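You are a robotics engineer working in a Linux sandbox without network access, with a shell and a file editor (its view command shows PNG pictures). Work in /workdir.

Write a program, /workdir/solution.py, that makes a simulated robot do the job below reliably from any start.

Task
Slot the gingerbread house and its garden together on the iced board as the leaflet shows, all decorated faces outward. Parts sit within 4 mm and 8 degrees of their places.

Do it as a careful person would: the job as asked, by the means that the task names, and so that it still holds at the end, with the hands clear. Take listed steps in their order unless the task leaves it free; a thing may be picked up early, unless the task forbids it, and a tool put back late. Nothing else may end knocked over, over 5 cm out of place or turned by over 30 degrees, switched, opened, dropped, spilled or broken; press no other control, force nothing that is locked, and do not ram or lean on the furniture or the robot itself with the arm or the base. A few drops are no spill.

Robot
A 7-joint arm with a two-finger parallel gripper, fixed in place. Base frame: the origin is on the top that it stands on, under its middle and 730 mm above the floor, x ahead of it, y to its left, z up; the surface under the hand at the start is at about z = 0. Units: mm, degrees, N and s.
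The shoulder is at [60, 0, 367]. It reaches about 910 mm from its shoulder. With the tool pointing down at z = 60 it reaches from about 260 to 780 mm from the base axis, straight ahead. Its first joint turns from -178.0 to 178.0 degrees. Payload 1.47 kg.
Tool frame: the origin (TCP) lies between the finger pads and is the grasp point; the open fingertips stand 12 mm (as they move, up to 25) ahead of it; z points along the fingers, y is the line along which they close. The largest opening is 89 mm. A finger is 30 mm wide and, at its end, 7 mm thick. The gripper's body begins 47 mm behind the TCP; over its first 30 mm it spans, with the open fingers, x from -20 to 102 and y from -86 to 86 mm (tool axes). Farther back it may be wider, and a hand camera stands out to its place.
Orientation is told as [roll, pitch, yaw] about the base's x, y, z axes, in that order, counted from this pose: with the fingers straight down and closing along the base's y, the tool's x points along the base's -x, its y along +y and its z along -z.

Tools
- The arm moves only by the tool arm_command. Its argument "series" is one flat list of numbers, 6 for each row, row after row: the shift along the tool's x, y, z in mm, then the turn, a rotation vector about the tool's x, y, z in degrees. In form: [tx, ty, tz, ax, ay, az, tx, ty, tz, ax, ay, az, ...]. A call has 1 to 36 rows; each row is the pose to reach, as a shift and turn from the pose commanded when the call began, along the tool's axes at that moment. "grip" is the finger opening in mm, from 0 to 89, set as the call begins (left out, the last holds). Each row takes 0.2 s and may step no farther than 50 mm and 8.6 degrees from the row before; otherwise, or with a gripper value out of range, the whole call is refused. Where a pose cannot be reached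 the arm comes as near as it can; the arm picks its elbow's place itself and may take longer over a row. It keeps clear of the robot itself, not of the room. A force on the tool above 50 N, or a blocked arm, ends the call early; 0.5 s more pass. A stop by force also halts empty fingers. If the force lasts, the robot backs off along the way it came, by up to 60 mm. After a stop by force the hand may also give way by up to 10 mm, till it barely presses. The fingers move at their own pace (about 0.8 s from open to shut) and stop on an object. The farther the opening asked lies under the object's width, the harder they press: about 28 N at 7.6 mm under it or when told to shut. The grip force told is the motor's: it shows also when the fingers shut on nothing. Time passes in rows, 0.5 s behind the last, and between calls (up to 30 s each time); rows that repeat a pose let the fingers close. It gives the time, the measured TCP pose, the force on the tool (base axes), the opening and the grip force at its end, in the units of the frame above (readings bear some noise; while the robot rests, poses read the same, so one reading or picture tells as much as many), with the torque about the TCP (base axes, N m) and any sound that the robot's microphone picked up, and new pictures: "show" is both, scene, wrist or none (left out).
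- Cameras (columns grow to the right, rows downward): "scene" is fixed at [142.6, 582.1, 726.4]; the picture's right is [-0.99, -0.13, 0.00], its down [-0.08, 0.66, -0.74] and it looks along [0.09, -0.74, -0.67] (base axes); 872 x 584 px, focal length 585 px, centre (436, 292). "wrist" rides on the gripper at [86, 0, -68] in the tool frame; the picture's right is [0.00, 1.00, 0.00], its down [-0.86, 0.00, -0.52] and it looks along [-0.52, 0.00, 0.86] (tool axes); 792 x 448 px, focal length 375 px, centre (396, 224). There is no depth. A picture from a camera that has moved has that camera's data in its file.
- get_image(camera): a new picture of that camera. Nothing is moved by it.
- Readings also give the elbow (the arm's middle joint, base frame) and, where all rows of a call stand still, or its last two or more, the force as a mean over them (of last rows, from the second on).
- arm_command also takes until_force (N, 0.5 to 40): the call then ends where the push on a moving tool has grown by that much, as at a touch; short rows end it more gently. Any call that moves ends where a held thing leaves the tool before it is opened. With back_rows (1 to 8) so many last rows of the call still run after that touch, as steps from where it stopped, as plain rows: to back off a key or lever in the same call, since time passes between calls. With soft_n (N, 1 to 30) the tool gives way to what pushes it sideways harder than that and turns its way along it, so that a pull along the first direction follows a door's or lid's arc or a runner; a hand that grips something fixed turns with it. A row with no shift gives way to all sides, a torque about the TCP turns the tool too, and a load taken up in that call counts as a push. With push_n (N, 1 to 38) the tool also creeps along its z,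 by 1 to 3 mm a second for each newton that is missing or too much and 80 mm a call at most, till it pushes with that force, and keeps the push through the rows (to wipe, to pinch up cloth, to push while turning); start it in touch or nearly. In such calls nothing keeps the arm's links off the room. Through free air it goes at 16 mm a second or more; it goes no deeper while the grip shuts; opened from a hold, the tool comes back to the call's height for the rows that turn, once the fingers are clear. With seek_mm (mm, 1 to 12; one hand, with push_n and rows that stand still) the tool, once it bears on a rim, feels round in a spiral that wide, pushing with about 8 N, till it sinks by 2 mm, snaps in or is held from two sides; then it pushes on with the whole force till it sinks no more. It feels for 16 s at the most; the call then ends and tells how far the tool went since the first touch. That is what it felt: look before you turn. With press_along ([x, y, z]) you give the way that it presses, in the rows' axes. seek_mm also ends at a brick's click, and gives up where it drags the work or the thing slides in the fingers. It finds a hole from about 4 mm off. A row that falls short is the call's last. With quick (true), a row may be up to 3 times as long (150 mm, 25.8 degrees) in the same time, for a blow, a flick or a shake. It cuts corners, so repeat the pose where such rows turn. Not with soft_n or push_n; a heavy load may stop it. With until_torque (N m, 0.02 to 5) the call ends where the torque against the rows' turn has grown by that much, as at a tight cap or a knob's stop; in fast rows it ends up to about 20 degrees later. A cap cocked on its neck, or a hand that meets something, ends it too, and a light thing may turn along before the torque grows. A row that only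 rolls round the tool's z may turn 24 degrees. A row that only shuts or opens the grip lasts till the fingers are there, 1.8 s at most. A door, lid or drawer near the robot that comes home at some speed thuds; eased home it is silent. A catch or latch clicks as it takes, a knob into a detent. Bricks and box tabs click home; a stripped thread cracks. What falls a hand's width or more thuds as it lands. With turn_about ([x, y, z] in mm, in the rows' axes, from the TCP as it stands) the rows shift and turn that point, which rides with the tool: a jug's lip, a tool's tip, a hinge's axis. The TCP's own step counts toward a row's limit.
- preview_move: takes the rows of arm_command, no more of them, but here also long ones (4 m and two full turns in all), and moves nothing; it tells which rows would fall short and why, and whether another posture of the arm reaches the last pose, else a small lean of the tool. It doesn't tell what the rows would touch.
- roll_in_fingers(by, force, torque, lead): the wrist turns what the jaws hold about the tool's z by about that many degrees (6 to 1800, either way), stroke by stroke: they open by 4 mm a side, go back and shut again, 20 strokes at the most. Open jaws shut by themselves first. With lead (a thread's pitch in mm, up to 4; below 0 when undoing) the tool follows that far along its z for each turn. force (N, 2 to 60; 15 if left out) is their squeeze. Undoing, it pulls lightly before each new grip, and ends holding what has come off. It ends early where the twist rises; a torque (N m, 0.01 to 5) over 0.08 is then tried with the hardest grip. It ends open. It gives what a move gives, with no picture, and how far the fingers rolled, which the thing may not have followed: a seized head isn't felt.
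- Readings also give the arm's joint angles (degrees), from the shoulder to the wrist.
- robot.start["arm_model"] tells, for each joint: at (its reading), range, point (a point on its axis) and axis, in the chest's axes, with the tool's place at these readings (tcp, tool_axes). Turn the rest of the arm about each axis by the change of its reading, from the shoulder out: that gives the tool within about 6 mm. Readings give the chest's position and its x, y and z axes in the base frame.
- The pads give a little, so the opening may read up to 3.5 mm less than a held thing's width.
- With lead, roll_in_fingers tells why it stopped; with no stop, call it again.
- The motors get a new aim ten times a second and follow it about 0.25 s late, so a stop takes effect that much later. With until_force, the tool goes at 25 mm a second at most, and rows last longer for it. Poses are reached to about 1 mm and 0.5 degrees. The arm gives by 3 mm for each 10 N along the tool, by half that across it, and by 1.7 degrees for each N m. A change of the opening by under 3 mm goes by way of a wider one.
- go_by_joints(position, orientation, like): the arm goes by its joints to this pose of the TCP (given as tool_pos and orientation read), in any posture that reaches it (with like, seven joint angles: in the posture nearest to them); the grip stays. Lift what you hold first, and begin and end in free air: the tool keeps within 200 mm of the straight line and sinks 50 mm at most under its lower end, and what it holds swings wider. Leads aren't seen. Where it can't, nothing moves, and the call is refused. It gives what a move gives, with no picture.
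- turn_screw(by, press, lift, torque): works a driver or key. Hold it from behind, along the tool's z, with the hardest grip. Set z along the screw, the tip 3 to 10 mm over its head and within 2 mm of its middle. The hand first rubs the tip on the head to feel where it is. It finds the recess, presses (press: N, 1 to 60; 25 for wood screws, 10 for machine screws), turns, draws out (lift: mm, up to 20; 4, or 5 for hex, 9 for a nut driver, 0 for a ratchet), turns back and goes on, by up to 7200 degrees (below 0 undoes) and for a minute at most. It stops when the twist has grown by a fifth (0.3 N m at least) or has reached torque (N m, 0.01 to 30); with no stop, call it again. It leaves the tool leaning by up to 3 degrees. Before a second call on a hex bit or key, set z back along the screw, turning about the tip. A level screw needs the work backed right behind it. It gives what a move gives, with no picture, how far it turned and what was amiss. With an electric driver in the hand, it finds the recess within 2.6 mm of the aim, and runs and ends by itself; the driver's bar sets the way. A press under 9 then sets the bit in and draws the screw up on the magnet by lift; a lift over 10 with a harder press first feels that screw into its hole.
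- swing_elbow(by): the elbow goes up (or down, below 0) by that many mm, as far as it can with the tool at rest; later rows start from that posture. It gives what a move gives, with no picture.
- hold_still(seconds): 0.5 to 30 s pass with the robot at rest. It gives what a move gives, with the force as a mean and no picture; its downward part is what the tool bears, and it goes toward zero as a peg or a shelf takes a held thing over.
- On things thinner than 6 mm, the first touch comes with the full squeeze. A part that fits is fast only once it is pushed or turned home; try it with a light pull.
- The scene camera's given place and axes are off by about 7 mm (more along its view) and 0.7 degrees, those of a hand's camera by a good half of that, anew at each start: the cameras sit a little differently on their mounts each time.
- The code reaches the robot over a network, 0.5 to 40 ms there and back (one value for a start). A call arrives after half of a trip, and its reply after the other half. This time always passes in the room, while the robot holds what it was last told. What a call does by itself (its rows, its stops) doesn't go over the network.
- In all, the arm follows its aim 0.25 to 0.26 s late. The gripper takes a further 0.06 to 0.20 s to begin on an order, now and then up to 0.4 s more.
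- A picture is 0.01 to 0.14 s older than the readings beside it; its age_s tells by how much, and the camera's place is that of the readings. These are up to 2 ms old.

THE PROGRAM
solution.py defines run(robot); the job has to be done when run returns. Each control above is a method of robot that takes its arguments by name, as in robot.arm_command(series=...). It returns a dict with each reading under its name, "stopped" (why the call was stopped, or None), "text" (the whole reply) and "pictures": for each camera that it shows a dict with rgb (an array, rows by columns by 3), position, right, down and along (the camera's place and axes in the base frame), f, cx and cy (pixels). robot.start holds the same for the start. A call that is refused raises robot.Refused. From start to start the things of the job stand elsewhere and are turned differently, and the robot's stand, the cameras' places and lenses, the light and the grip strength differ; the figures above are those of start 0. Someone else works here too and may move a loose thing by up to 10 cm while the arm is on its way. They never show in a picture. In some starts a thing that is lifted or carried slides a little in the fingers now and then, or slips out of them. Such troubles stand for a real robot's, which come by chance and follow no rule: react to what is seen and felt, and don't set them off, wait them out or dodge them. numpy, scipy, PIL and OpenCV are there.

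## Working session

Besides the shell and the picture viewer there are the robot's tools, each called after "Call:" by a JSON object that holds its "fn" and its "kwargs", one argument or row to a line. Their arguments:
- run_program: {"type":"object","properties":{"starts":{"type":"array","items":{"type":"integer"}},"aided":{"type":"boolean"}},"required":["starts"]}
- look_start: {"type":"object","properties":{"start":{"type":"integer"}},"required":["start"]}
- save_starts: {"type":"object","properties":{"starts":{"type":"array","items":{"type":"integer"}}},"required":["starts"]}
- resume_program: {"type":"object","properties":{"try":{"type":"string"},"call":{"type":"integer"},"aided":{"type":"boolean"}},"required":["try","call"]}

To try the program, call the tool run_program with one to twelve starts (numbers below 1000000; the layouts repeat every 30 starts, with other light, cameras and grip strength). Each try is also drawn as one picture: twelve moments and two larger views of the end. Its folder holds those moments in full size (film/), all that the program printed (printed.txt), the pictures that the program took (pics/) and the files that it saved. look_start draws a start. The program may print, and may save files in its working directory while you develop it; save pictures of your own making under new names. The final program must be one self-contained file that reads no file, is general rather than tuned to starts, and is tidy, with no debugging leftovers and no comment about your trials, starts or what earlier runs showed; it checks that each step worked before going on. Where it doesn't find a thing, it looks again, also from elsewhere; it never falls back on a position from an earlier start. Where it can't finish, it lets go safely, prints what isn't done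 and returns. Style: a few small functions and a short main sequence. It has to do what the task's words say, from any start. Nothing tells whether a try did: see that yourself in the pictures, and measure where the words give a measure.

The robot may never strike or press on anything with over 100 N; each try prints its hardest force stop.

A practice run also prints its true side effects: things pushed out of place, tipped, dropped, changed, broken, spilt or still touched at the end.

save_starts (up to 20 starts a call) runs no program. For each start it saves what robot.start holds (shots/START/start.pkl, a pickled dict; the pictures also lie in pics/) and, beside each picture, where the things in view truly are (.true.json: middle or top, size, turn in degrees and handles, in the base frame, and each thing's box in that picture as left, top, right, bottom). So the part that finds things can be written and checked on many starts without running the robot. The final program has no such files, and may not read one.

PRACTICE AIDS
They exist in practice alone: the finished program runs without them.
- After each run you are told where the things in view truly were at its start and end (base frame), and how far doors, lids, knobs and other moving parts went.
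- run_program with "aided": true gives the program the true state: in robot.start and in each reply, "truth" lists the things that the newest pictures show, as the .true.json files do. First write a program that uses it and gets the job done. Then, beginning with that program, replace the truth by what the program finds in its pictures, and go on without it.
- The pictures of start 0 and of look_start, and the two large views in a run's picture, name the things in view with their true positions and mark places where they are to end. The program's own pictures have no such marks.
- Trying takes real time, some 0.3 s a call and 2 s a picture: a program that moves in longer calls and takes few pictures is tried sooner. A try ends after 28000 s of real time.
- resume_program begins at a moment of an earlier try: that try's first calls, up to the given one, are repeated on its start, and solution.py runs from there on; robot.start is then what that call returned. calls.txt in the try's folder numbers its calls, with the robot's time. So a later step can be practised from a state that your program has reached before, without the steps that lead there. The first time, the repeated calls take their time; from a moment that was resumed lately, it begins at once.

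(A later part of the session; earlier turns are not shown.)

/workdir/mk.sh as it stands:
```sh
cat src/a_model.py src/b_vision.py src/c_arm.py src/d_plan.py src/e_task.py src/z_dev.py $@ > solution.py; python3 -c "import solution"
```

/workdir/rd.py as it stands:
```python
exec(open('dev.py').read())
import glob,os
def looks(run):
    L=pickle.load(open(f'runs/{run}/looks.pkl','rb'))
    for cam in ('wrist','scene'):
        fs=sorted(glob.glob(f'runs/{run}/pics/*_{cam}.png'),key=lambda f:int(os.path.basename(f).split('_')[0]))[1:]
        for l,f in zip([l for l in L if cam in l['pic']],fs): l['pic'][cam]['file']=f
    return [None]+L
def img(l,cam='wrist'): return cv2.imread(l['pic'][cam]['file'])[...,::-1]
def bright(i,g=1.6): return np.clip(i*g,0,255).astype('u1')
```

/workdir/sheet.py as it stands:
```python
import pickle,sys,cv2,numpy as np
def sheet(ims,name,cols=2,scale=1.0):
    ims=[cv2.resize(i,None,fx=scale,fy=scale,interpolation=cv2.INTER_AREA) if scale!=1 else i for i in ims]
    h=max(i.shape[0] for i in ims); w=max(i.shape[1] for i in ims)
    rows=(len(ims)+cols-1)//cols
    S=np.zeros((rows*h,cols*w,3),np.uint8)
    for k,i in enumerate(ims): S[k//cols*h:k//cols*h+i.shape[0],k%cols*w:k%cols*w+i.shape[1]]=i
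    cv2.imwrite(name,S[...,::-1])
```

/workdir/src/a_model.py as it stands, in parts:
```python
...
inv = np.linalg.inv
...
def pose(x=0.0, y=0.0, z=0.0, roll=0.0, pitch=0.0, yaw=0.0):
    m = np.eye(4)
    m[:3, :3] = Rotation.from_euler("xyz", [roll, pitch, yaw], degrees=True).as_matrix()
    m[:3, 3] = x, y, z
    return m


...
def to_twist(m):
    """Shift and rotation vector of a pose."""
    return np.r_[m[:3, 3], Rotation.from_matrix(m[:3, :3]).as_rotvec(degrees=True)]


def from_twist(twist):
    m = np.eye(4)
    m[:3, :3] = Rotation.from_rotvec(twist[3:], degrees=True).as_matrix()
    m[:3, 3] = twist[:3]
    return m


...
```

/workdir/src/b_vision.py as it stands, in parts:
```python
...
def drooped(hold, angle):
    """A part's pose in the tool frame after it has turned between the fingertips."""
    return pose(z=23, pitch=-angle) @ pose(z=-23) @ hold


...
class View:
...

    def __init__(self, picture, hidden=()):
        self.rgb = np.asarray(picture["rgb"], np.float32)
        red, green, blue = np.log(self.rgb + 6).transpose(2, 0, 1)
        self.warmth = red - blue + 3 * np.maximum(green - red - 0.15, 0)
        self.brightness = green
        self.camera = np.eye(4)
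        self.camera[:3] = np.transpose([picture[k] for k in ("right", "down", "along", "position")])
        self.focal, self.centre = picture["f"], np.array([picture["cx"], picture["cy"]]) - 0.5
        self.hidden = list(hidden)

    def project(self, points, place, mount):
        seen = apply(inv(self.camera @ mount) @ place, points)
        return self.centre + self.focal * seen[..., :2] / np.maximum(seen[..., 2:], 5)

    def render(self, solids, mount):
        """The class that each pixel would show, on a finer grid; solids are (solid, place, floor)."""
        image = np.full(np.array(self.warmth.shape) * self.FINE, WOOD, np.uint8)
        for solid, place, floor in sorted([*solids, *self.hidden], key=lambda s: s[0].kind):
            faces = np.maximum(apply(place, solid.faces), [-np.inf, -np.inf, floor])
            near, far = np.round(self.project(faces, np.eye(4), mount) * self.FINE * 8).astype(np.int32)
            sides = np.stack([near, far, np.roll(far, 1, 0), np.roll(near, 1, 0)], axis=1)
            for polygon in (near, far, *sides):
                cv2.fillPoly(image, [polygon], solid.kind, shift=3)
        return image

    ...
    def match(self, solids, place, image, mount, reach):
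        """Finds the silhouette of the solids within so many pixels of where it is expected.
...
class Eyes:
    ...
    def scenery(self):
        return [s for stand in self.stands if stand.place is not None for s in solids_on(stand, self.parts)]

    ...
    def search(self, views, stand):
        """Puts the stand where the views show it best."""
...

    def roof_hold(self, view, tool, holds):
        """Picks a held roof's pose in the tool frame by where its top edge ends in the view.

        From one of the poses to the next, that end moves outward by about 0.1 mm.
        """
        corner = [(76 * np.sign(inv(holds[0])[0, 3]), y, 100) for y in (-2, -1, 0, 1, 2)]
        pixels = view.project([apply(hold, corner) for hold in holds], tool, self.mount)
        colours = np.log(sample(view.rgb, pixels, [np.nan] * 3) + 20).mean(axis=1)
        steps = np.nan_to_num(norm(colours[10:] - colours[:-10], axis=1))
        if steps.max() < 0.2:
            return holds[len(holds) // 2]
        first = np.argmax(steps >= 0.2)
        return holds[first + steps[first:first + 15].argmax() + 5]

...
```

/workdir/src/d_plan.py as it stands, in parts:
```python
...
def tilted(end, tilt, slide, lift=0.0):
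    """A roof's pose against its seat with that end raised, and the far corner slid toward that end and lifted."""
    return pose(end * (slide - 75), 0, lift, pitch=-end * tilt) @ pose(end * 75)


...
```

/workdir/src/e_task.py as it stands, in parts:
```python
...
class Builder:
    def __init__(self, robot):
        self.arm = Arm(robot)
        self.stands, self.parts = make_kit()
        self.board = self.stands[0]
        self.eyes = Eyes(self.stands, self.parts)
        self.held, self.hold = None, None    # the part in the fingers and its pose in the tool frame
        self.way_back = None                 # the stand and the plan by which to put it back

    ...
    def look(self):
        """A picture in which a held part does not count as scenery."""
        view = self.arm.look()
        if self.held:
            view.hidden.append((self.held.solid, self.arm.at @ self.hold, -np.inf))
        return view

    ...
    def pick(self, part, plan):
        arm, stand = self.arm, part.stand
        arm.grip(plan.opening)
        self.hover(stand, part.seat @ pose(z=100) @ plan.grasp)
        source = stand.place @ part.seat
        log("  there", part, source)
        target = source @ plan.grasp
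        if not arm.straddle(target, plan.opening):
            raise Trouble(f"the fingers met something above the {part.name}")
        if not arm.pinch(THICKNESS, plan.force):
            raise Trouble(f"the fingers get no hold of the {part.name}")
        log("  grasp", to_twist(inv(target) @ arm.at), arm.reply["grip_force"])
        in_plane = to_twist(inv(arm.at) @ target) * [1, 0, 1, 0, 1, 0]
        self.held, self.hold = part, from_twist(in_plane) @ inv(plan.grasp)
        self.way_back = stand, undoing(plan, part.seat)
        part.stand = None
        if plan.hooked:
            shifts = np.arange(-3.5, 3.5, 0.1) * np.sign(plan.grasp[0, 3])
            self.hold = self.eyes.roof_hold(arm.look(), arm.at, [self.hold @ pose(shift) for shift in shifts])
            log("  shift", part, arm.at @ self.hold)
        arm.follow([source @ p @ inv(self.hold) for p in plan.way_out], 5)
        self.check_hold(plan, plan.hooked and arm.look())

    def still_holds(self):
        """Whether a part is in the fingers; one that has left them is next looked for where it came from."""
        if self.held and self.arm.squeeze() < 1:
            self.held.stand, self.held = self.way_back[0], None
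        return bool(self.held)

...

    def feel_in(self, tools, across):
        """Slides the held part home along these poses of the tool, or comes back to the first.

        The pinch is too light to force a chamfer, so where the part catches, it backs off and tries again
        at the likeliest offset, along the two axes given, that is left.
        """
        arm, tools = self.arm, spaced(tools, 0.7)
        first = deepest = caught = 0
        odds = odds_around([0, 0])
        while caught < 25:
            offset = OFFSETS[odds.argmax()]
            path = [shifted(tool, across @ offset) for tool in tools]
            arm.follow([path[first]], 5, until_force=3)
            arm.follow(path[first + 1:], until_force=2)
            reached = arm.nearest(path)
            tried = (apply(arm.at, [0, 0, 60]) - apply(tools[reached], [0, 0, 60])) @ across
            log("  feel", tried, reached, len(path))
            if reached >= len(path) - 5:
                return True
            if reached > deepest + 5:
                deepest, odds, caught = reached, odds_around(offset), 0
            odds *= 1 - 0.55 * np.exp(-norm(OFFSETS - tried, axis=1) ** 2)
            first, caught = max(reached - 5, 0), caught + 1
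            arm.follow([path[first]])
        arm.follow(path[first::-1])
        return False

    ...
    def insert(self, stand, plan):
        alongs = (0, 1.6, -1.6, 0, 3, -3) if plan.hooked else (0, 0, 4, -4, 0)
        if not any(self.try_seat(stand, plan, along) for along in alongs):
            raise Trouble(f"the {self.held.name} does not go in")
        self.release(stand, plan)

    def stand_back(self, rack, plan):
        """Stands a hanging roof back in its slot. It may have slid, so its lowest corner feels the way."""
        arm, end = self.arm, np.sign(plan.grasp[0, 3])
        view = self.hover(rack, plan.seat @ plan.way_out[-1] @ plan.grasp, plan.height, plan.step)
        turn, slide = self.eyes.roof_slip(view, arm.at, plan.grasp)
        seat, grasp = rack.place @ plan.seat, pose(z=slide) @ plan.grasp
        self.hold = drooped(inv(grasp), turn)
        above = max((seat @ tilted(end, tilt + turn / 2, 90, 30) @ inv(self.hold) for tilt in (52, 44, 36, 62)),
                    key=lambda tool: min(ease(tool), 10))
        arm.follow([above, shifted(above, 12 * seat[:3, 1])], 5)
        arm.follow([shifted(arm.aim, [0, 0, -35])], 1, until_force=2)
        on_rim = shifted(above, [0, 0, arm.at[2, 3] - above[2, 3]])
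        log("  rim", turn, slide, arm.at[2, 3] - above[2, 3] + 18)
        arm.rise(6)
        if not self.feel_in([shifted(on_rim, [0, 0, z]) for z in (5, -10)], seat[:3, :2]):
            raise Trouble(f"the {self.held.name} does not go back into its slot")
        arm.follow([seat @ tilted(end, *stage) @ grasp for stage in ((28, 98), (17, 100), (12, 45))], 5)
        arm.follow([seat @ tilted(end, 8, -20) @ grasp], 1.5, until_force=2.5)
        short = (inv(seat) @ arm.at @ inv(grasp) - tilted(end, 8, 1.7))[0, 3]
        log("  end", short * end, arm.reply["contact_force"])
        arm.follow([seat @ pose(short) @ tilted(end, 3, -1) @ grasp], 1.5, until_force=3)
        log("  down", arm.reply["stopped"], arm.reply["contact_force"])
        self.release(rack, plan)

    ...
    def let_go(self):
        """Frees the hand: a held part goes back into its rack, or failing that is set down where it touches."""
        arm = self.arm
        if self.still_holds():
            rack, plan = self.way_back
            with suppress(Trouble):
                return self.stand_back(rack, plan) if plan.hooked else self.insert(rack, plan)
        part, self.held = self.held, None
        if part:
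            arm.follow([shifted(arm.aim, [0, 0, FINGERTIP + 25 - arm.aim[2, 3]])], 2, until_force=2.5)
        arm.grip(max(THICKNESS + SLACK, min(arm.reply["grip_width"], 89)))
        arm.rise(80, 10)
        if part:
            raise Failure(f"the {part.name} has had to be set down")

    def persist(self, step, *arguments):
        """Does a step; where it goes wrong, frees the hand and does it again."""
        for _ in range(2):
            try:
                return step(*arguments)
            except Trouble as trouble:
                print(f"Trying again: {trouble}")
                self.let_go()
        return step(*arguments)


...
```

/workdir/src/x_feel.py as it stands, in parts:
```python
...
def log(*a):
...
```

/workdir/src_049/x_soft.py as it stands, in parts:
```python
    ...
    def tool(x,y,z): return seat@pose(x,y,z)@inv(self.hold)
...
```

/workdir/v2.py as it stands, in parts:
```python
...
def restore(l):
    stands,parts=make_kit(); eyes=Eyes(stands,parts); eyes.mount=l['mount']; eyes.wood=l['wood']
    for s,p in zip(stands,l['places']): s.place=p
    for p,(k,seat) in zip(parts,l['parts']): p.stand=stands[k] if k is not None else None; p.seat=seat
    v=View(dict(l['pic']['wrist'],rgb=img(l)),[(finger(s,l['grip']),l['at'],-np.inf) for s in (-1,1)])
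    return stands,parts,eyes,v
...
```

```bash
cd /workdir && cat dev.py | head -20; cat > t79.py <<'E'
import sys,re
exec(open('v2.py').read().split("if __name__")[0])
def seen_hold(self, view, tool, solid, hold):
    def slipped(x): return pose(z=20) @ from_twist(x) @ pose(z=-20) @ hold
    def misses(x):
        return np.r_[((view.project(points, tool @ slipped(x), self.mount) - found) * normals).sum(axis=1), x*PRIOR]
    x=np.zeros(6)
    for reach in (24, 12, 5, 3):
        held=[(solid, tool @ slipped(x), -np.inf)]
        points,normals,found,count=view.match(held, tool@slipped(x), view.render(self.scenery()+held,self.mount), self.mount, reach)
        if len(points)<5: return None,0,count,0
        x=least_squares(misses,x,loss='cauchy',f_scale=reach/4,max_nfev=15).x
    return slipped(x),len(points),count,np.sqrt(np.mean(misses(x)[:-6]**2))
PRIOR=np.array([0.6,0.3,0.1,0.3,0.05,0.3])
def goes(run):
    out=[]; name=None
    for ln in open(f'runs/{run}/log.txt'):
        m=re.search(r'#\d+ (.*) plan 0 lean \[(\S+)',ln)
        if m: name=m[1]; lean=float(m[2])
        if ' grasp ' in ln: out.append((name,lean,[]))
        m=re.search(r'#(\d+)   held',ln)
        if m: out[-1][2].append([int(m[1]),[]])
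        m=re.search(r'feel \[(\S+) (\S+)\] (\d+) (\d+)',ln)
        if m and out and out[-1][2] and name==out[-1][0]: out[-1][2][-1][1].append([float(x) for x in m.groups()])
    return out
def fitat(L,i,name):
    l=L[i]; stands,parts,eyes,v=restore(l); p=[p for p in parts if p.name==name][0]
    h,n,c,r=seen_hold(eyes,v,l['at'],p.solid,l['load'])
    return (to_twist(inv(l['load'])@h) if h is not None else np.zeros(6)*np.nan),n,c,r
np.set_printoptions(precision=1,suppress=True,linewidth=200,floatmode='fixed')
if __name__=='__main__':
  for run in sys.argv[1:]:
    L=looks(run)
    for name,lean,G in goes(run):
        if len(G)>1 and 'roof' not in name:
            print(run,name,lean)
            for i,fe in G:
                t,n,c,r=fitat(L,i,name); fe=np.array(fe)
                print('   ',i,t,n,c,'%.2f'%r,'first',fe[:4,2].astype(int),'last',fe[-4:,2].astype(int),len(fe),fe[-1,:2])
E
python3 t79.py 053_start28 049_start279 049_start277 049_start271 048_start240 048_start261 045_start233 045_start220 040_start215 040_start213
```

```text
import pickle,numpy as np,cv2,time
from sheet import sheet
for f in ('a_model','b_vision','c_arm'): exec(open(f'src/{f}.py').read())
BIGP=[(GABLE,0,97.5,6),(GABLE,0,58.5,6),(ROOF,0,19.5,6),(ROOF,0,-19.5,6),(WALL,0,-58.5,7),(WALL,0,-97.5,7)]
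SMALLP=[(RIDGE,0,72,6),(POINTED,-85,24,6),(POINTED,0,24,6),(FORKED,85,24,7),(FORKED,85,-24,7),(MAN,-85,-24,6),(SNOWMAN,0,-24,6),(FENCE,-85,-72,7),(FENCE,0,-72,7),(CHIMNEY,85,-72,6)]
def load(s):
    L,F,TT=pickle.load(open(f'runs/015_start{s}/log.pkl','rb'))
    F={'board':F['board'],'big':F['big']@pose(y=-58.5),'small':F['small']@pose(y=-72)}
    V=[]
    for l in L:
        v=View(l['pic'],[(finger(k,l['grip']),l['at'],-np.inf) for k in (-1,1)]); v.tag=l['tag']; v.at=l['at']; V.append(v)
    return V,F
def overlay(v,image,gain=1.6,k=1):
    im=cv2.resize(np.clip(v.rgb*gain,0,255).astype('u1'),None,fx=3,fy=3,interpolation=cv2.INTER_CUBIC)
    im=np.roll(im,(-1,-1),(0,1))
    e=(image!=np.roll(image,1,0))|(image!=np.roll(image,1,1))
    im[e]=(0,255,255); return im
053_start28 left wall -0.0
    13 [ 1.3 -0.5 -2.6 -0.3  1.1 -0.0] 75 75 0.31 first [9 6 8 8] last [11 11  5 12] 25 [-2.5  1.1]
    14 [ 7.9 -0.7  0.6 -0.5 -7.0  0.1] 90 90 0.54 first [11 12 12 11] last [10  9 10  9] 25 [ 2.3 -1.0]
    15 [ 8.2  0.3 -1.0  0.4 -7.1 -0.0] 95 95 0.52 first [9 9 9 9] last [6 7 6 6] 25 [-0.7  0.3]
    16 [ 8.1 -0.4 -3.2 -0.2 -7.0  0.0] 92 92 0.46 first [12 12 12 11] last [14 12 12  7] 25 [2.9 1.7]
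    17 [ 7.4 -0.9 -2.2 -0.5 -4.4  0.0] 82 82 0.37 first [7 8 7 7] last [6 6 6 5] 25 [-0.2 -1.8]
    19 [ 9.5  0.9 -4.0  0.4 -7.1 -0.0] 93 93 0.61 first [8 8 8 8] last [ 9 10 10  9] 25 [ 1.4 -2.0]
    20 [10.1  0.6 -2.7  0.5 -6.9  0.0] 91 91 0.61 first [ 9 10  9 10] last [11 11 11 11] 25 [0.5 1.6]
    21 [10.3 -0.5 -1.4 -0.6 -6.9  0.0] 85 85 0.58 first [10 11 11 11] last [13 13 14 13] 25 [2.6 0.1]
    22 [11.1 -0.4  0.9 -0.5 -7.1  0.0] 83 83 0.48 first [15 15 15 17] last [17 16 16 23] 7 [ 2.5 -0.8]
053_start28 left wall -0.0
    27 [ 2.8  0.1 -2.7  0.4  1.1 -0.0] 78 78 0.33 first [7 5 6 6] last [10  5  9  9] 25 [-0.2  1.7]
    28 [ 5.2 -0.3 -0.6 -0.4 -1.8  0.0] 79 79 0.28 first [10 11 10 11] last [12 13 12 12] 25 [-1.7  0.5]
    29 [ 9.0 -0.6  0.7 -0.5 -6.5 -0.0] 88 88 0.53 first [11 12 12 12] last [11  6  6  2] 25 [-0.4 -1.7]
    30 [ 9.8 -0.7  0.6 -0.6 -7.0 -0.0] 88 88 0.56 first [12 13 13 12] last [12 12 12 18] 7 [-1.0  0.6]
049_start277 left fence 25.0
    97 [ 1.0  0.4 -0.6  0.4  2.9 -0.1] 30 31 0.42 first [ 9  9 11 10] last [11 12 11 11] 25 [-3.3 -0.4]
    98 [ 0.5 -0.3  3.5 -0.4  0.9 -0.4] 32 32 0.51 first [22] last [22] 1 [0.6 0.2]
049_start271 right wall -0.0
    18 [-0.6  0.4 -2.7  0.4 -1.1  0.1] 77 77 0.29 first [9 8 8 9] last [10  8 10  9] 25 [ 0.3 -2.1]
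    19 [-0.9  0.5 -0.9  0.5 -0.8 -0.0] 77 77 0.31 first [12 10 11 14] last [14 11  9 22] 7 [2.1 0.3]
048_start240 left fence 35.0
    91 [ 3.2  0.5 -2.1  0.2 -5.8  0.4] 23 23 0.19 first [ 8  9 10  8] last [11 10 12 11] 25 [-2.6 -0.3]
    92 [ 4.3 -0.0  1.1 -0.1 -7.9 -0.4] 22 22 0.18 first [14 15 21] last [14 15 21] 3 [-0.1 -0.2]
048_start261 left fence 40.0
    94 [-2.0  0.6 -0.5 -0.4  5.6 -0.1] 25 25 0.46 first [ 9  8  8 13] last [11 10  9 11] 25 [-2.5  0.1]
    95 [ 1.1  0.3 -2.8 -0.5  2.1 -0.2] 24 24 1.63 first [21] last [21] 1 [-0.5  0.1]
045_start233 left fence 25.0
    94 [ 0.1  0.2 -1.0 -0.4 -0.7 -0.8] 37 37 0.45 first [9 6 9 7] last [14 11 11 12] 25 [-0.6 -0.7]
    95 [-0.1  0.9  2.8  0.4 -1.8 -0.9] 36 36 0.39 first [20] last [20] 1 [0.5 0.6]
045_start220 gingerbread man 50.0
    107 [-2.7  0.4 -0.6 -0.0  3.2  0.2] 10 10 0.41 first [ 9 10 10  9] last [ 9  8  9 10] 25 [0.6 1.2]
    108 [ 2.8  0.9  0.8  0.5 -3.0  0.4] 11 11 0.33 first [12 13  9 22] last [12 13  9 22] 4 [0.7 0.3]
040_start215 right fence 20.0
    102 [ 0.1  0.3 -3.4  0.1 -1.2  0.5] 37 37 0.45 first [7 6 7 6] last [8 7 8 8] 25 [-2.2  0.9]
    103 [-0.1 -0.3 -3.3 -0.4 -2.5  0.7] 34 35 0.33 first [11  9  9 10] last [12 10 11 22] 16 [-1.5 -1.7]
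040_start213 right wall -0.0
    18 [-0.1  0.7 -1.8  0.4 -1.0 -0.2] 85 85 0.33 first [9 6 6 7] last [11  7  5  2] 25 [-0.1  2.1]
    19 [ 2.8  0.1 -5.1 -0.5 -1.1  0.0] 86 88 0.30 first [3 1 2 5] last [10  6  8 21] 15 [-1.4 -0.0]
```

```bash
cd /workdir && cat > t80.py <<'E'
exec(open('t79.py').read().split("if __name__=='__main__':\n  for")[0])
from multiprocessing import Pool
def job(a):
    global PRIOR
    run,prior=a; PRIOR=np.array(prior); L=looks(run); out=[]
    for name,lean,G in goes(run):
        if 'roof' in name and lean>30 or not G: continue
        i=G[0][0]
        if L[i-1]['load'] is None: continue
        a=fitat(L,i,name); b=fitat(L,i-1,name); out.append((run,name,lean,a,b,G[0][1][-1] if G[0][1] else None))
    return out
runs=[os.path.basename(r) for r in sorted(glob.glob('runs/049_*'))]
for prior in ([0.6,0.3,0.1,0.3,0.05,0.3],[1,0.5,0.15,0.5,0.15,0.5]):
    R=sum(Pool(os.cpu_count()).map(job,[(r,prior) for r in runs]),[]); print(prior)
    for k in ['wall','gable','ridge','roof','chimney','forked','pointed','fence','bread man','snowman']:
        T=[r for r in R if k in r[1]]; A=np.array([r[3][0] for r in T]); D=np.array([r[3][0]-r[4][0] for r in T])
        print('%-10s'%k,len(T),'n',int(np.median([r[3][1] for r in T])),min(r[3][1] for r in T),'abs',np.nanmean(A,0)[[0,1,2,4]],np.nanstd(A,0)[[0,1,2,4]],'diff med',np.nanmedian(abs(D),0)[[0,1,2,4]],'max',np.nanmax(abs(D),0)[[0,1,2,4]])
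E
nproc; time python3 t80.py
```

```text
2
[0.6, 0.3, 0.1, 0.3, 0.05, 0.3]
wall       24 n 83 71 abs [ 0.2  0.1 -2.9  0.4] [1.3 0.5 2.1 1.3] diff med [0.3 0.2 0.4 0.2] max [1.5 0.6 5.9 2.7]
gable      24 n 49 36 abs [ 1.2  0.6 -0.9 -0.7] [2.4 1.8 2.1 1.7] diff med [1.7 0.3 1.7 1.4] max [4.6 9.1 5.6 4.6]
ridge      12 n 35 24 abs [-1.2 -0.0 -2.4  1.1] [1.8 0.5 2.7 2.0] diff med [0.4 0.2 0.4 0.3] max [3.9 1.3 6.5 4.5]
roof       24 n 76 32 abs [ 0.2  0.7 -2.6  0.6] [2.3 0.6 2.7 1.6] diff med [0.7 0.2 0.5 0.5] max [5.1 1.0 1.9 3.1]
chimney    12 n 20 17 abs [-2.8 -0.1  0.2  2.9] [6.1 0.5 1.6 6.4] diff med [1.5 0.2 0.7 2.2] max [4.5 0.4 4.8 6.7]
forked     24 n 36 27 abs [ 0.8 -0.2  4.7 -0.9] [2.9 0.7 1.7 2.9] diff med [0.3 0.1 0.2 0.0] max [0.3 0.1 0.2 0.0]
pointed    24 n 68 23 abs [ 1.0  0.1  0.0 -0.8] [8.2 0.8 0.8 6.3] diff med [6.1 0.2 2.0 5.3] max [14.1  1.0  5.7 13.2]
fence      24 n 32 19 abs [-0.1 -0.0 -1.6  0.3] [2.5 0.7 1.0 3.5] diff med [0.3 0.3 0.6 0.9] max [1.7 1.7 3.4 4.1]
bread man  12 n 33 13 abs [ 0.8  0.1 -1.5  1.6] [3.0 0.3 2.0 3.2] diff med [0.5 0.2 0.6 0.7] max [ 6.4  0.8  6.8 10.7]
snowman    12 n 34 0 abs [-0.9 -0.1 -0.8  0.6] [2.7 0.5 2.5 2.4] diff med [0.3 0.3 1.0 0.5] max [7.5 2.1 4.1 4.1]
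[1, 0.5, 0.15, 0.5, 0.15, 0.5]
wall       24 n 83 72 abs [ 0.3  0.1 -2.8  0.3] [1.3 0.4 2.1 1.2] diff med [0.3 0.2 0.5 0.2] max [1.4 0.6 5.9 2.5]
gable      24 n 49 37 abs [ 1.4  0.2 -1.3 -0.9] [2.4 0.8 1.7 1.6] diff med [2.1 0.3 2.2 1.4] max [4.4 2.0 4.6 4.4]
ridge      12 n 33 24 abs [-0.8 -0.0 -1.7  0.6] [1.4 0.5 1.5 1.2] diff med [0.4 0.1 0.4 0.3] max [4.1 0.8 5.2 4.4]
roof       24 n 79 29 abs [ 0.1  0.7 -2.6  0.6] [2.1 0.6 2.6 1.4] diff med [0.8 0.1 0.4 0.4] max [3.5 1.0 1.7 2.2]
chimney    12 n 20 17 abs [-2.8 -0.1  0.2  3.2] [6.1 0.6 1.2 6.9] diff med [1.4 0.2 0.7 1.9] max [ 5.8  0.5  6.7 10.1]
forked     24 n 33 29 abs [ 0.7 -0.1  4.5 -0.7] [2.8 0.7 1.7 2.7] diff med [0.2 0.2 0.0 0.1] max [0.2 0.2 0.0 0.1]
pointed    24 n 68 22 abs [ 1.0  0.2  0.4 -0.8] [6.0 0.8 1.0 4.5] diff med [4.9 0.2 0.8 4.0] max [11.3  1.2  6.0 10.7]
fence      24 n 31 18 abs [-0.0  0.0 -1.5  0.2] [2.3 0.6 1.0 3.0] diff med [0.3 0.2 0.5 0.6] max [1.8 1.9 4.2 3.5]
bread man  12 n 32 11 abs [ 1.6  0.1 -1.8  0.1] [3.0 0.3 2.6 3.1] diff med [0.3 0.2 0.6 0.3] max [5.6 0.7 6.6 8.3]
snowman    12 n 35 0 abs [-0.7 -0.0 -0.3  0.6] [2.1 0.4 1.9 1.8] diff med [0.4 0.2 0.7 0.6] max [4.5 0.9 5.9 3.7]
real	0m16.699s
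user	0m29.111s
sys	0m2.266s
```

```bash
cd /workdir && cp -r src src_053 && python3 - <<'E'
import re
def sub(f,a,b):
    s=open(f).read(); assert s.count(a)==1,(f,a,s.count(a)); open(f,'w').write(s.replace(a,b))
v='src/b_vision.py'; t='src/e_task.py'
sub(v,"def __init__(self, picture, hidden=()):","def __init__(self, picture, fingers):")
sub(v,"        self.hidden = list(hidden)\n","        self.fingers, self.held = fingers, []    # solids that ride with the camera\n")
sub(v,"[*solids, *self.hidden]","[*solids, *self.fingers, *self.held]")
sub(v,'''    def roof_hold(self''','''    def held_pose(self, view, tool, solid, hold):
        """The pose in the tool frame, near that hold, at which a held part's silhouette fits the view."""
        def moved(x):
            return pose(z=20) @ from_twist(x) @ pose(z=-20) @ hold

        def misses(x):
            return np.r_[((view.project(points, tool @ moved(x), self.mount) - found) * normals).sum(axis=1),
                         x * [1, 0.5, 0.15, 0.5, 0.15, 0.5]]

        slip = np.zeros(6)
        for reach in (24, 12, 5, 3):
            place = tool @ moved(slip)
            view.held = [(solid, place, -np.inf)]
            image = view.render(self.scenery(), self.mount)
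            points, normals, found, _ = view.match(view.held, place, image, self.mount, reach)
            slip = least_squares(misses, slip, loss="cauchy", f_scale=reach / 4, max_nfev=15).x
        return moved(slip)

    def roof_hold(self''')
sub(t,"view.hidden.append((self.held.solid, self.arm.at @ self.hold, -np.inf))","view.held = [(self.held.solid, self.arm.at @ self.hold, -np.inf)]")
sub(t,"        self.way_back = None    ","        self.seen = None                     # that pose as last seen: only its changes are exact enough\n        self.way_back = None    ")
sub(t,"self.held, self.hold = part, from_twist(in_plane) @ inv(plan.grasp)","self.held, self.hold, self.seen = part, from_twist(in_plane) @ inv(plan.grasp), None")
sub(t,'''        if plan.hooked:
            self.hold = self.eyes.roof_hold(view, arm.at, [drooped(self.hold, a) for a in np.arange(25, -25, -0.1)])
            log("  droop", self.held, arm.at @ self.hold, to_twist(self.hold @ plan.grasp)[4])
''','''        self.correct_hold(plan, view)
''')
sub(t,'''    def feel_in(self''','''    def correct_hold(self, plan, view):
        """Allows for a roof's droop, or for how far another part has been pushed about in the fingers."""
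        tool = self.arm.at
        if plan.hooked:
            self.hold = self.eyes.roof_hold(view, tool, [drooped(self.hold, a) for a in np.arange(25, -25, -0.1)])
            log("  droop", self.held, tool @ self.hold, to_twist(self.hold @ plan.grasp)[4])
            return
        before, self.seen = self.seen, self.eyes.held_pose(view, tool, self.held.solid, inv(plan.grasp))
        if before is not None:
            self.hold = self.seen @ inv(before) @ self.hold
            log("  moved", self.held, tool @ self.hold, to_twist(plan.grasp @ self.hold))

    def feel_in(self''')
sub(t,"while caught < 25:","while caught < 15:")
sub(t,"max(reached - 5, 0)","max(reached - 7, 0)")
sub(t,"(0, 0, 4, -4, 0)","(0, 0, 3, -3, 0, 4.5, -4.5, 0)")
sub(t,"tilted(end, 8, -20)","tilted(end, 8, -6)")
sub(t,'''        if self.still_holds():
            rack, plan = self.way_back
            with suppress(Trouble):
                return self.stand_back(rack, plan) if plan.hooked else self.insert(rack, plan)
''','''        for _ in range(2):
            if self.still_holds():
                rack, plan = self.way_back
                with suppress(Trouble):
                    return self.stand_back(rack, plan) if plan.hooked else self.insert(rack, plan)
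''')
E
cat > src/x_spoil.py <<'E'

_fit2=Builder.fit_in
def _f2(b,part):
    if part.travel==11 and part.name!='right forked tree': return _fit2(b,part)
Builder.fit_in=_f2
_try=Builder.try_seat
def _t(b,stand,plan,along):
    if b.seen is None:
        k=b.parts.index(b.held)+int(b.board.place[0,3]*100); along=4.5*(-1)**k; log('SPOIL',along)
    return _try(b,stand,plan,along)
Builder.try_seat=_t
E
sh mk.sh src/x_spoil.py
```

```text
(no output)
```

Call:
{"fn": "run_program", "kwargs": {
  "starts": [28,261,220,1],
  "aided": true
}}

```text
start 28: the program ran to its end; ended at 1534 s after 1248 calls; force stops 0; side effects: none; picture: runs/055_start28/film.png
truly, at the start (base frame, mm): iced board middle [309.0, -15.0, 10.0], turned -89.0 degrees; ridge biscuit middle [372.0, -336.0, 36.0], turned -59.0 degrees; door gable middle [246.0, 284.0, 63.0], turned -98.0 degrees; window gable middle [285.0, 279.0, 63.0], turned -98.0 degrees; chimney biscuit middle [294.0, -483.0, 36.0], turned -59.0 degrees; gingerbread man middle [246.0, -313.0, 44.0], turned -59.0 degrees; snowman biscuit middle [290.0, -386.0, 45.0], turned -59.0 degrees; wall biscuit middle [92.0, 306.0, 43.0], turned -98.0 degrees; roof biscuit middle [169.0, 295.0, 56.0], turned -98.0 degrees; forked tree biscuit middle [335.0, -458.0, 47.0], turned -59.0 degrees; pointed tree biscuit middle [287.0, -288.0, 51.0], turned -59.0 degrees; fence biscuit middle [205.0, -338.0, 30.0], turned -59.0 degrees; wall biscuit middle [131.0, 300.0, 43.0], turned -98.0 degrees; roof biscuit middle [208.0, 290.0, 56.0], turned -98.0 degrees; forked tree biscuit middle [376.0, -433.0, 47.0], turned -59.0 degrees; pointed tree biscuit middle [331.0, -361.0, 51.0], turned -59.0 degrees
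truly, at the end (base frame, mm): iced board middle [309.0, -15.0, 10.0], turned -89.0 degrees; ridge biscuit middle [372.0, -336.0, 36.0], turned -59.0 degrees; door gable middle [246.0, 284.0, 63.0], turned -98.0 degrees; window gable middle [285.0, 279.0, 63.0], turned -98.0 degrees; chimney biscuit middle [294.0, -483.0, 36.0], turned -59.0 degrees; gingerbread man middle [227.0, 25.0, 46.0], turned -89.0 degrees; snowman biscuit middle [229.0, -59.0, 47.0], turned -88.0 degrees; wall biscuit middle [338.0, 31.0, 44.0], turned -179.0 degrees; roof biscuit middle [169.0, 295.0, 56.0], turned -98.0 degrees; forked tree biscuit middle [335.0, -458.0, 47.0], turned -59.0 degrees; pointed tree biscuit middle [287.0, -288.0, 51.0], turned -59.0 degrees; fence biscuit middle [225.0, 98.0, 31.0], turned -89.0 degrees; wall biscuit middle [340.0, -59.0, 44.0], turned 1.0 degrees; roof biscuit middle [208.0, 290.0, 56.0], turned -98.0 degrees; forked tree biscuit middle [336.0, 107.0, 48.0], turned -89.0 degrees; pointed tree biscuit middle [331.0, -361.0, 51.0], turned -59.0 degrees
Not done: the window gable
Not done: the door gable
Not done: the ridge
Not done: the right roof
Not done: the left roof
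Not done: the chimney
Not done: the right forked tree
Not done: the left pointed tree
Not done: the right pointed tree
cpu 13 clock 1533.5 last: 1533.5 c1247 #56   find again board 0.93 [0.27 0.11 -0.09]

start 261: the program ran to its end; ended at 1452 s after 1134 calls; force stops 0; side effects: none; picture: runs/055_start261/film.png
truly, at the start (base frame, mm): iced board middle [263.0, -123.0, 10.0], turned -86.0 degrees; ridge biscuit middle [380.0, -481.0, 36.0], turned -92.0 degrees; door gable middle [398.0, 158.0, 63.0], turned -94.0 degrees; window gable middle [437.0, 155.0, 63.0], turned -94.0 degrees; chimney biscuit middle [232.0, -560.0, 36.0], turned -92.0 degrees; gingerbread man middle [287.0, -392.0, 44.0], turned -92.0 degrees; snowman biscuit middle [284.0, -477.0, 45.0], turned -92.0 degrees; wall biscuit middle [243.0, 170.0, 43.0], turned -94.0 degrees; roof biscuit middle [321.0, 164.0, 56.0], turned -94.0 degrees; forked tree biscuit middle [280.0, -562.0, 47.0], turned -92.0 degrees; pointed tree biscuit middle [335.0, -394.0, 51.0], turned -92.0 degrees; fence biscuit middle [239.0, -390.0, 30.0], turned -92.0 degrees; wall biscuit middle [282.0, 167.0, 43.0], turned -94.0 degrees; roof biscuit middle [359.0, 161.0, 56.0], turned -94.0 degrees; forked tree biscuit middle [328.0, -564.0, 47.0], turned -92.0 degrees; pointed tree biscuit middle [332.0, -479.0, 51.0], turned -92.0 degrees
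truly, at the end (base frame, mm): iced board middle [285.0, -122.0, 10.0], turned -92.0 degrees; ridge biscuit middle [380.0, -481.0, 36.0], turned -92.0 degrees; door gable middle [398.0, 158.0, 63.0], turned -94.0 degrees; window gable middle [437.0, 155.0, 63.0], turned -94.0 degrees; chimney biscuit middle [232.0, -560.0, 36.0], turned -92.0 degrees; gingerbread man middle [205.0, -77.0, 46.0], turned -92.0 degrees; snowman biscuit middle [201.0, -161.0, 47.0], turned -93.0 degrees; wall biscuit middle [316.0, -78.0, 44.0], turned 178.0 degrees; roof biscuit middle [321.0, 164.0, 56.0], turned -94.0 degrees; forked tree biscuit middle [280.0, -562.0, 47.0], turned -92.0 degrees; pointed tree biscuit middle [335.0, -394.0, 51.0], turned -92.0 degrees; fence biscuit middle [207.0, -4.0, 31.0], turned -92.0 degrees; wall biscuit middle [312.0, -168.0, 44.0], turned -2.0 degrees; roof biscuit middle [359.0, 161.0, 56.0], turned -94.0 degrees; forked tree biscuit middle [319.0, -2.0, 48.0], turned -92.0 degrees; pointed tree biscuit middle [332.0, -479.0, 51.0], turned -92.0 degrees
Not done: the window gable
Not done: the door gable
Not done: the ridge
Not done: the right roof
Not done: the left roof
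Not done: the chimney
Not done: the right forked tree
Not done: the left pointed tree
Not done: the right pointed tree
cpu 14 clock 1451.8 last: 1451.8 c1133 #59   find again board 0.92 [-0.27 -0.12 0.10]

start 220: the program ran to its end; ended at 1924 s after 1590 calls; force stops 0; side effects: none; picture: runs/055_start220/film.png
truly, at the start (base frame, mm): iced board middle [260.0, -67.0, 10.0], turned -87.0 degrees; ridge biscuit middle [290.0, -390.0, 36.0], turned -63.0 degrees; door gable middle [313.0, 245.0, 63.0], turned -89.0 degrees; window gable middle [352.0, 246.0, 63.0], turned -89.0 degrees; chimney biscuit middle [202.0, -531.0, 36.0], turned -63.0 degrees; gingerbread man middle [166.0, -358.0, 44.0], turned -63.0 degrees; snowman biscuit middle [205.0, -434.0, 45.0], turned -63.0 degrees; wall biscuit middle [157.0, 242.0, 43.0], turned -89.0 degrees; roof biscuit middle [235.0, 243.0, 56.0], turned -89.0 degrees; forked tree biscuit middle [244.0, -509.0, 47.0], turned -63.0 degrees; pointed tree biscuit middle [209.0, -336.0, 51.0], turned -63.0 degrees; fence biscuit middle [123.0, -380.0, 30.0], turned -63.0 degrees; wall biscuit middle [196.0, 242.0, 43.0], turned -89.0 degrees; roof biscuit middle [274.0, 244.0, 56.0], turned -89.0 degrees; forked tree biscuit middle [287.0, -487.0, 47.0], turned -63.0 degrees; pointed tree biscuit middle [248.0, -412.0, 51.0], turned -63.0 degrees
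truly, at the end (base frame, mm): iced board middle [282.0, -67.0, 10.0], turned -94.0 degrees; ridge biscuit middle [290.0, -390.0, 36.0], turned -63.0 degrees; door gable middle [313.0, 245.0, 63.0], turned -89.0 degrees; window gable middle [352.0, 246.0, 63.0], turned -89.0 degrees; chimney biscuit middle [202.0, -531.0, 36.0], turned -63.0 degrees; gingerbread man middle [203.0, -19.0, 46.0], turned -94.0 degrees; snowman biscuit middle [197.0, -103.0, 47.0], turned -94.0 degrees; wall biscuit middle [315.0, -23.0, 44.0], turned 176.0 degrees; roof biscuit middle [235.0, 243.0, 56.0], turned -89.0 degrees; forked tree biscuit middle [244.0, -509.0, 47.0], turned -63.0 degrees; pointed tree biscuit middle [209.0, -336.0, 51.0], turned -63.0 degrees; fence biscuit middle [208.0, 53.0, 31.0], turned -94.0 degrees; wall biscuit middle [309.0, -113.0, 44.0], turned -4.0 degrees; roof biscuit middle [274.0, 244.0, 56.0], turned -89.0 degrees; forked tree biscuit middle [320.0, 53.0, 48.0], turned -94.0 degrees; pointed tree biscuit middle [248.0, -412.0, 51.0], turned -63.0 degrees
Trying again: the left wall does not go in
Not done: the window gable
Not done: the door gable
Not done: the ridge
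Not done: the right roof
Not done: the left roof
Not done: the chimney
Not done: the right forked tree
Not done: the left pointed tree
Not done: the right pointed tree
cpu 16 clock 1924.3 last: 1924.3 c1588 #71   find again board 0.94 [-0.45 -0.46 -0.31]

start 1: the program ran to its end; ended at 2018 s after 1608 calls; force stops 0; side effects: none; picture: runs/055_start1/film.png
truly, at the start (base frame, mm): iced board middle [278.0, 28.0, 10.0], turned -88.0 degrees; ridge biscuit middle [276.0, -286.0, 36.0], turned -87.0 degrees; door gable middle [291.0, 312.0, 63.0], turned -92.0 degrees; chimney biscuit middle [137.0, -380.0, 36.0], turned -87.0 degrees; gingerbread man middle [175.0, -207.0, 44.0], turned -87.0 degrees; snowman biscuit middle [180.0, -292.0, 45.0], turned -87.0 degrees; wall biscuit middle [135.0, 317.0, 43.0], turned -92.0 degrees; roof biscuit middle [213.0, 314.0, 56.0], turned -92.0 degrees; forked tree biscuit middle [185.0, -377.0, 47.0], turned -87.0 degrees; pointed tree biscuit middle [223.0, -204.0, 51.0], turned -87.0 degrees; fence biscuit middle [127.0, -210.0, 30.0], turned -87.0 degrees; wall biscuit middle [174.0, 316.0, 43.0], turned -92.0 degrees; roof biscuit middle [252.0, 313.0, 56.0], turned -92.0 degrees; forked tree biscuit middle [233.0, -374.0, 47.0], turned -87.0 degrees; pointed tree biscuit middle [228.0, -289.0, 51.0], turned -87.0 degrees; fence biscuit middle [132.0, -295.0, 30.0], turned -87.0 degrees
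truly, at the end (base frame, mm): iced board middle [289.0, 28.0, 10.0], turned -91.0 degrees; ridge biscuit middle [276.0, -286.0, 36.0], turned -87.0 degrees; door gable middle [291.0, 312.0, 63.0], turned -92.0 degrees; window gable middle [330.0, 310.0, 63.0], turned -92.0 degrees; chimney biscuit middle [137.0, -380.0, 36.0], turned -87.0 degrees; gingerbread man middle [208.0, 87.0, 42.0], turned -91.0 degrees; snowman biscuit middle [206.0, -13.0, 47.0], turned -91.0 degrees; wall biscuit middle [319.0, 73.0, 44.0], turned 179.0 degrees; roof biscuit middle [213.0, 314.0, 56.0], turned -92.0 degrees; forked tree biscuit middle [185.0, -377.0, 47.0], turned -87.0 degrees; pointed tree biscuit middle [223.0, -204.0, 51.0], turned -87.0 degrees; fence biscuit middle [208.0, 144.0, 31.0], turned 89.0 degrees; wall biscuit middle [318.0, -18.0, 44.0], turned -1.0 degrees; roof biscuit middle [252.0, 313.0, 56.0], turned -92.0 degrees; forked tree biscuit middle [321.0, 150.0, 48.0], turned -91.0 degrees; pointed tree biscuit middle [228.0, -289.0, 51.0], turned -87.0 degrees
Not done: the window gable
Not done: the door gable
Not done: the ridge
Not done: the right roof
Not done: the left roof
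Not done: the chimney
Not done: the right forked tree
Not done: the left pointed tree
Not done: the right pointed tree
cpu 16 clock 2017.7 last: 2017.7 c1605 #65   find again board 0.90 [-1.04 -0.02 0.17]
```

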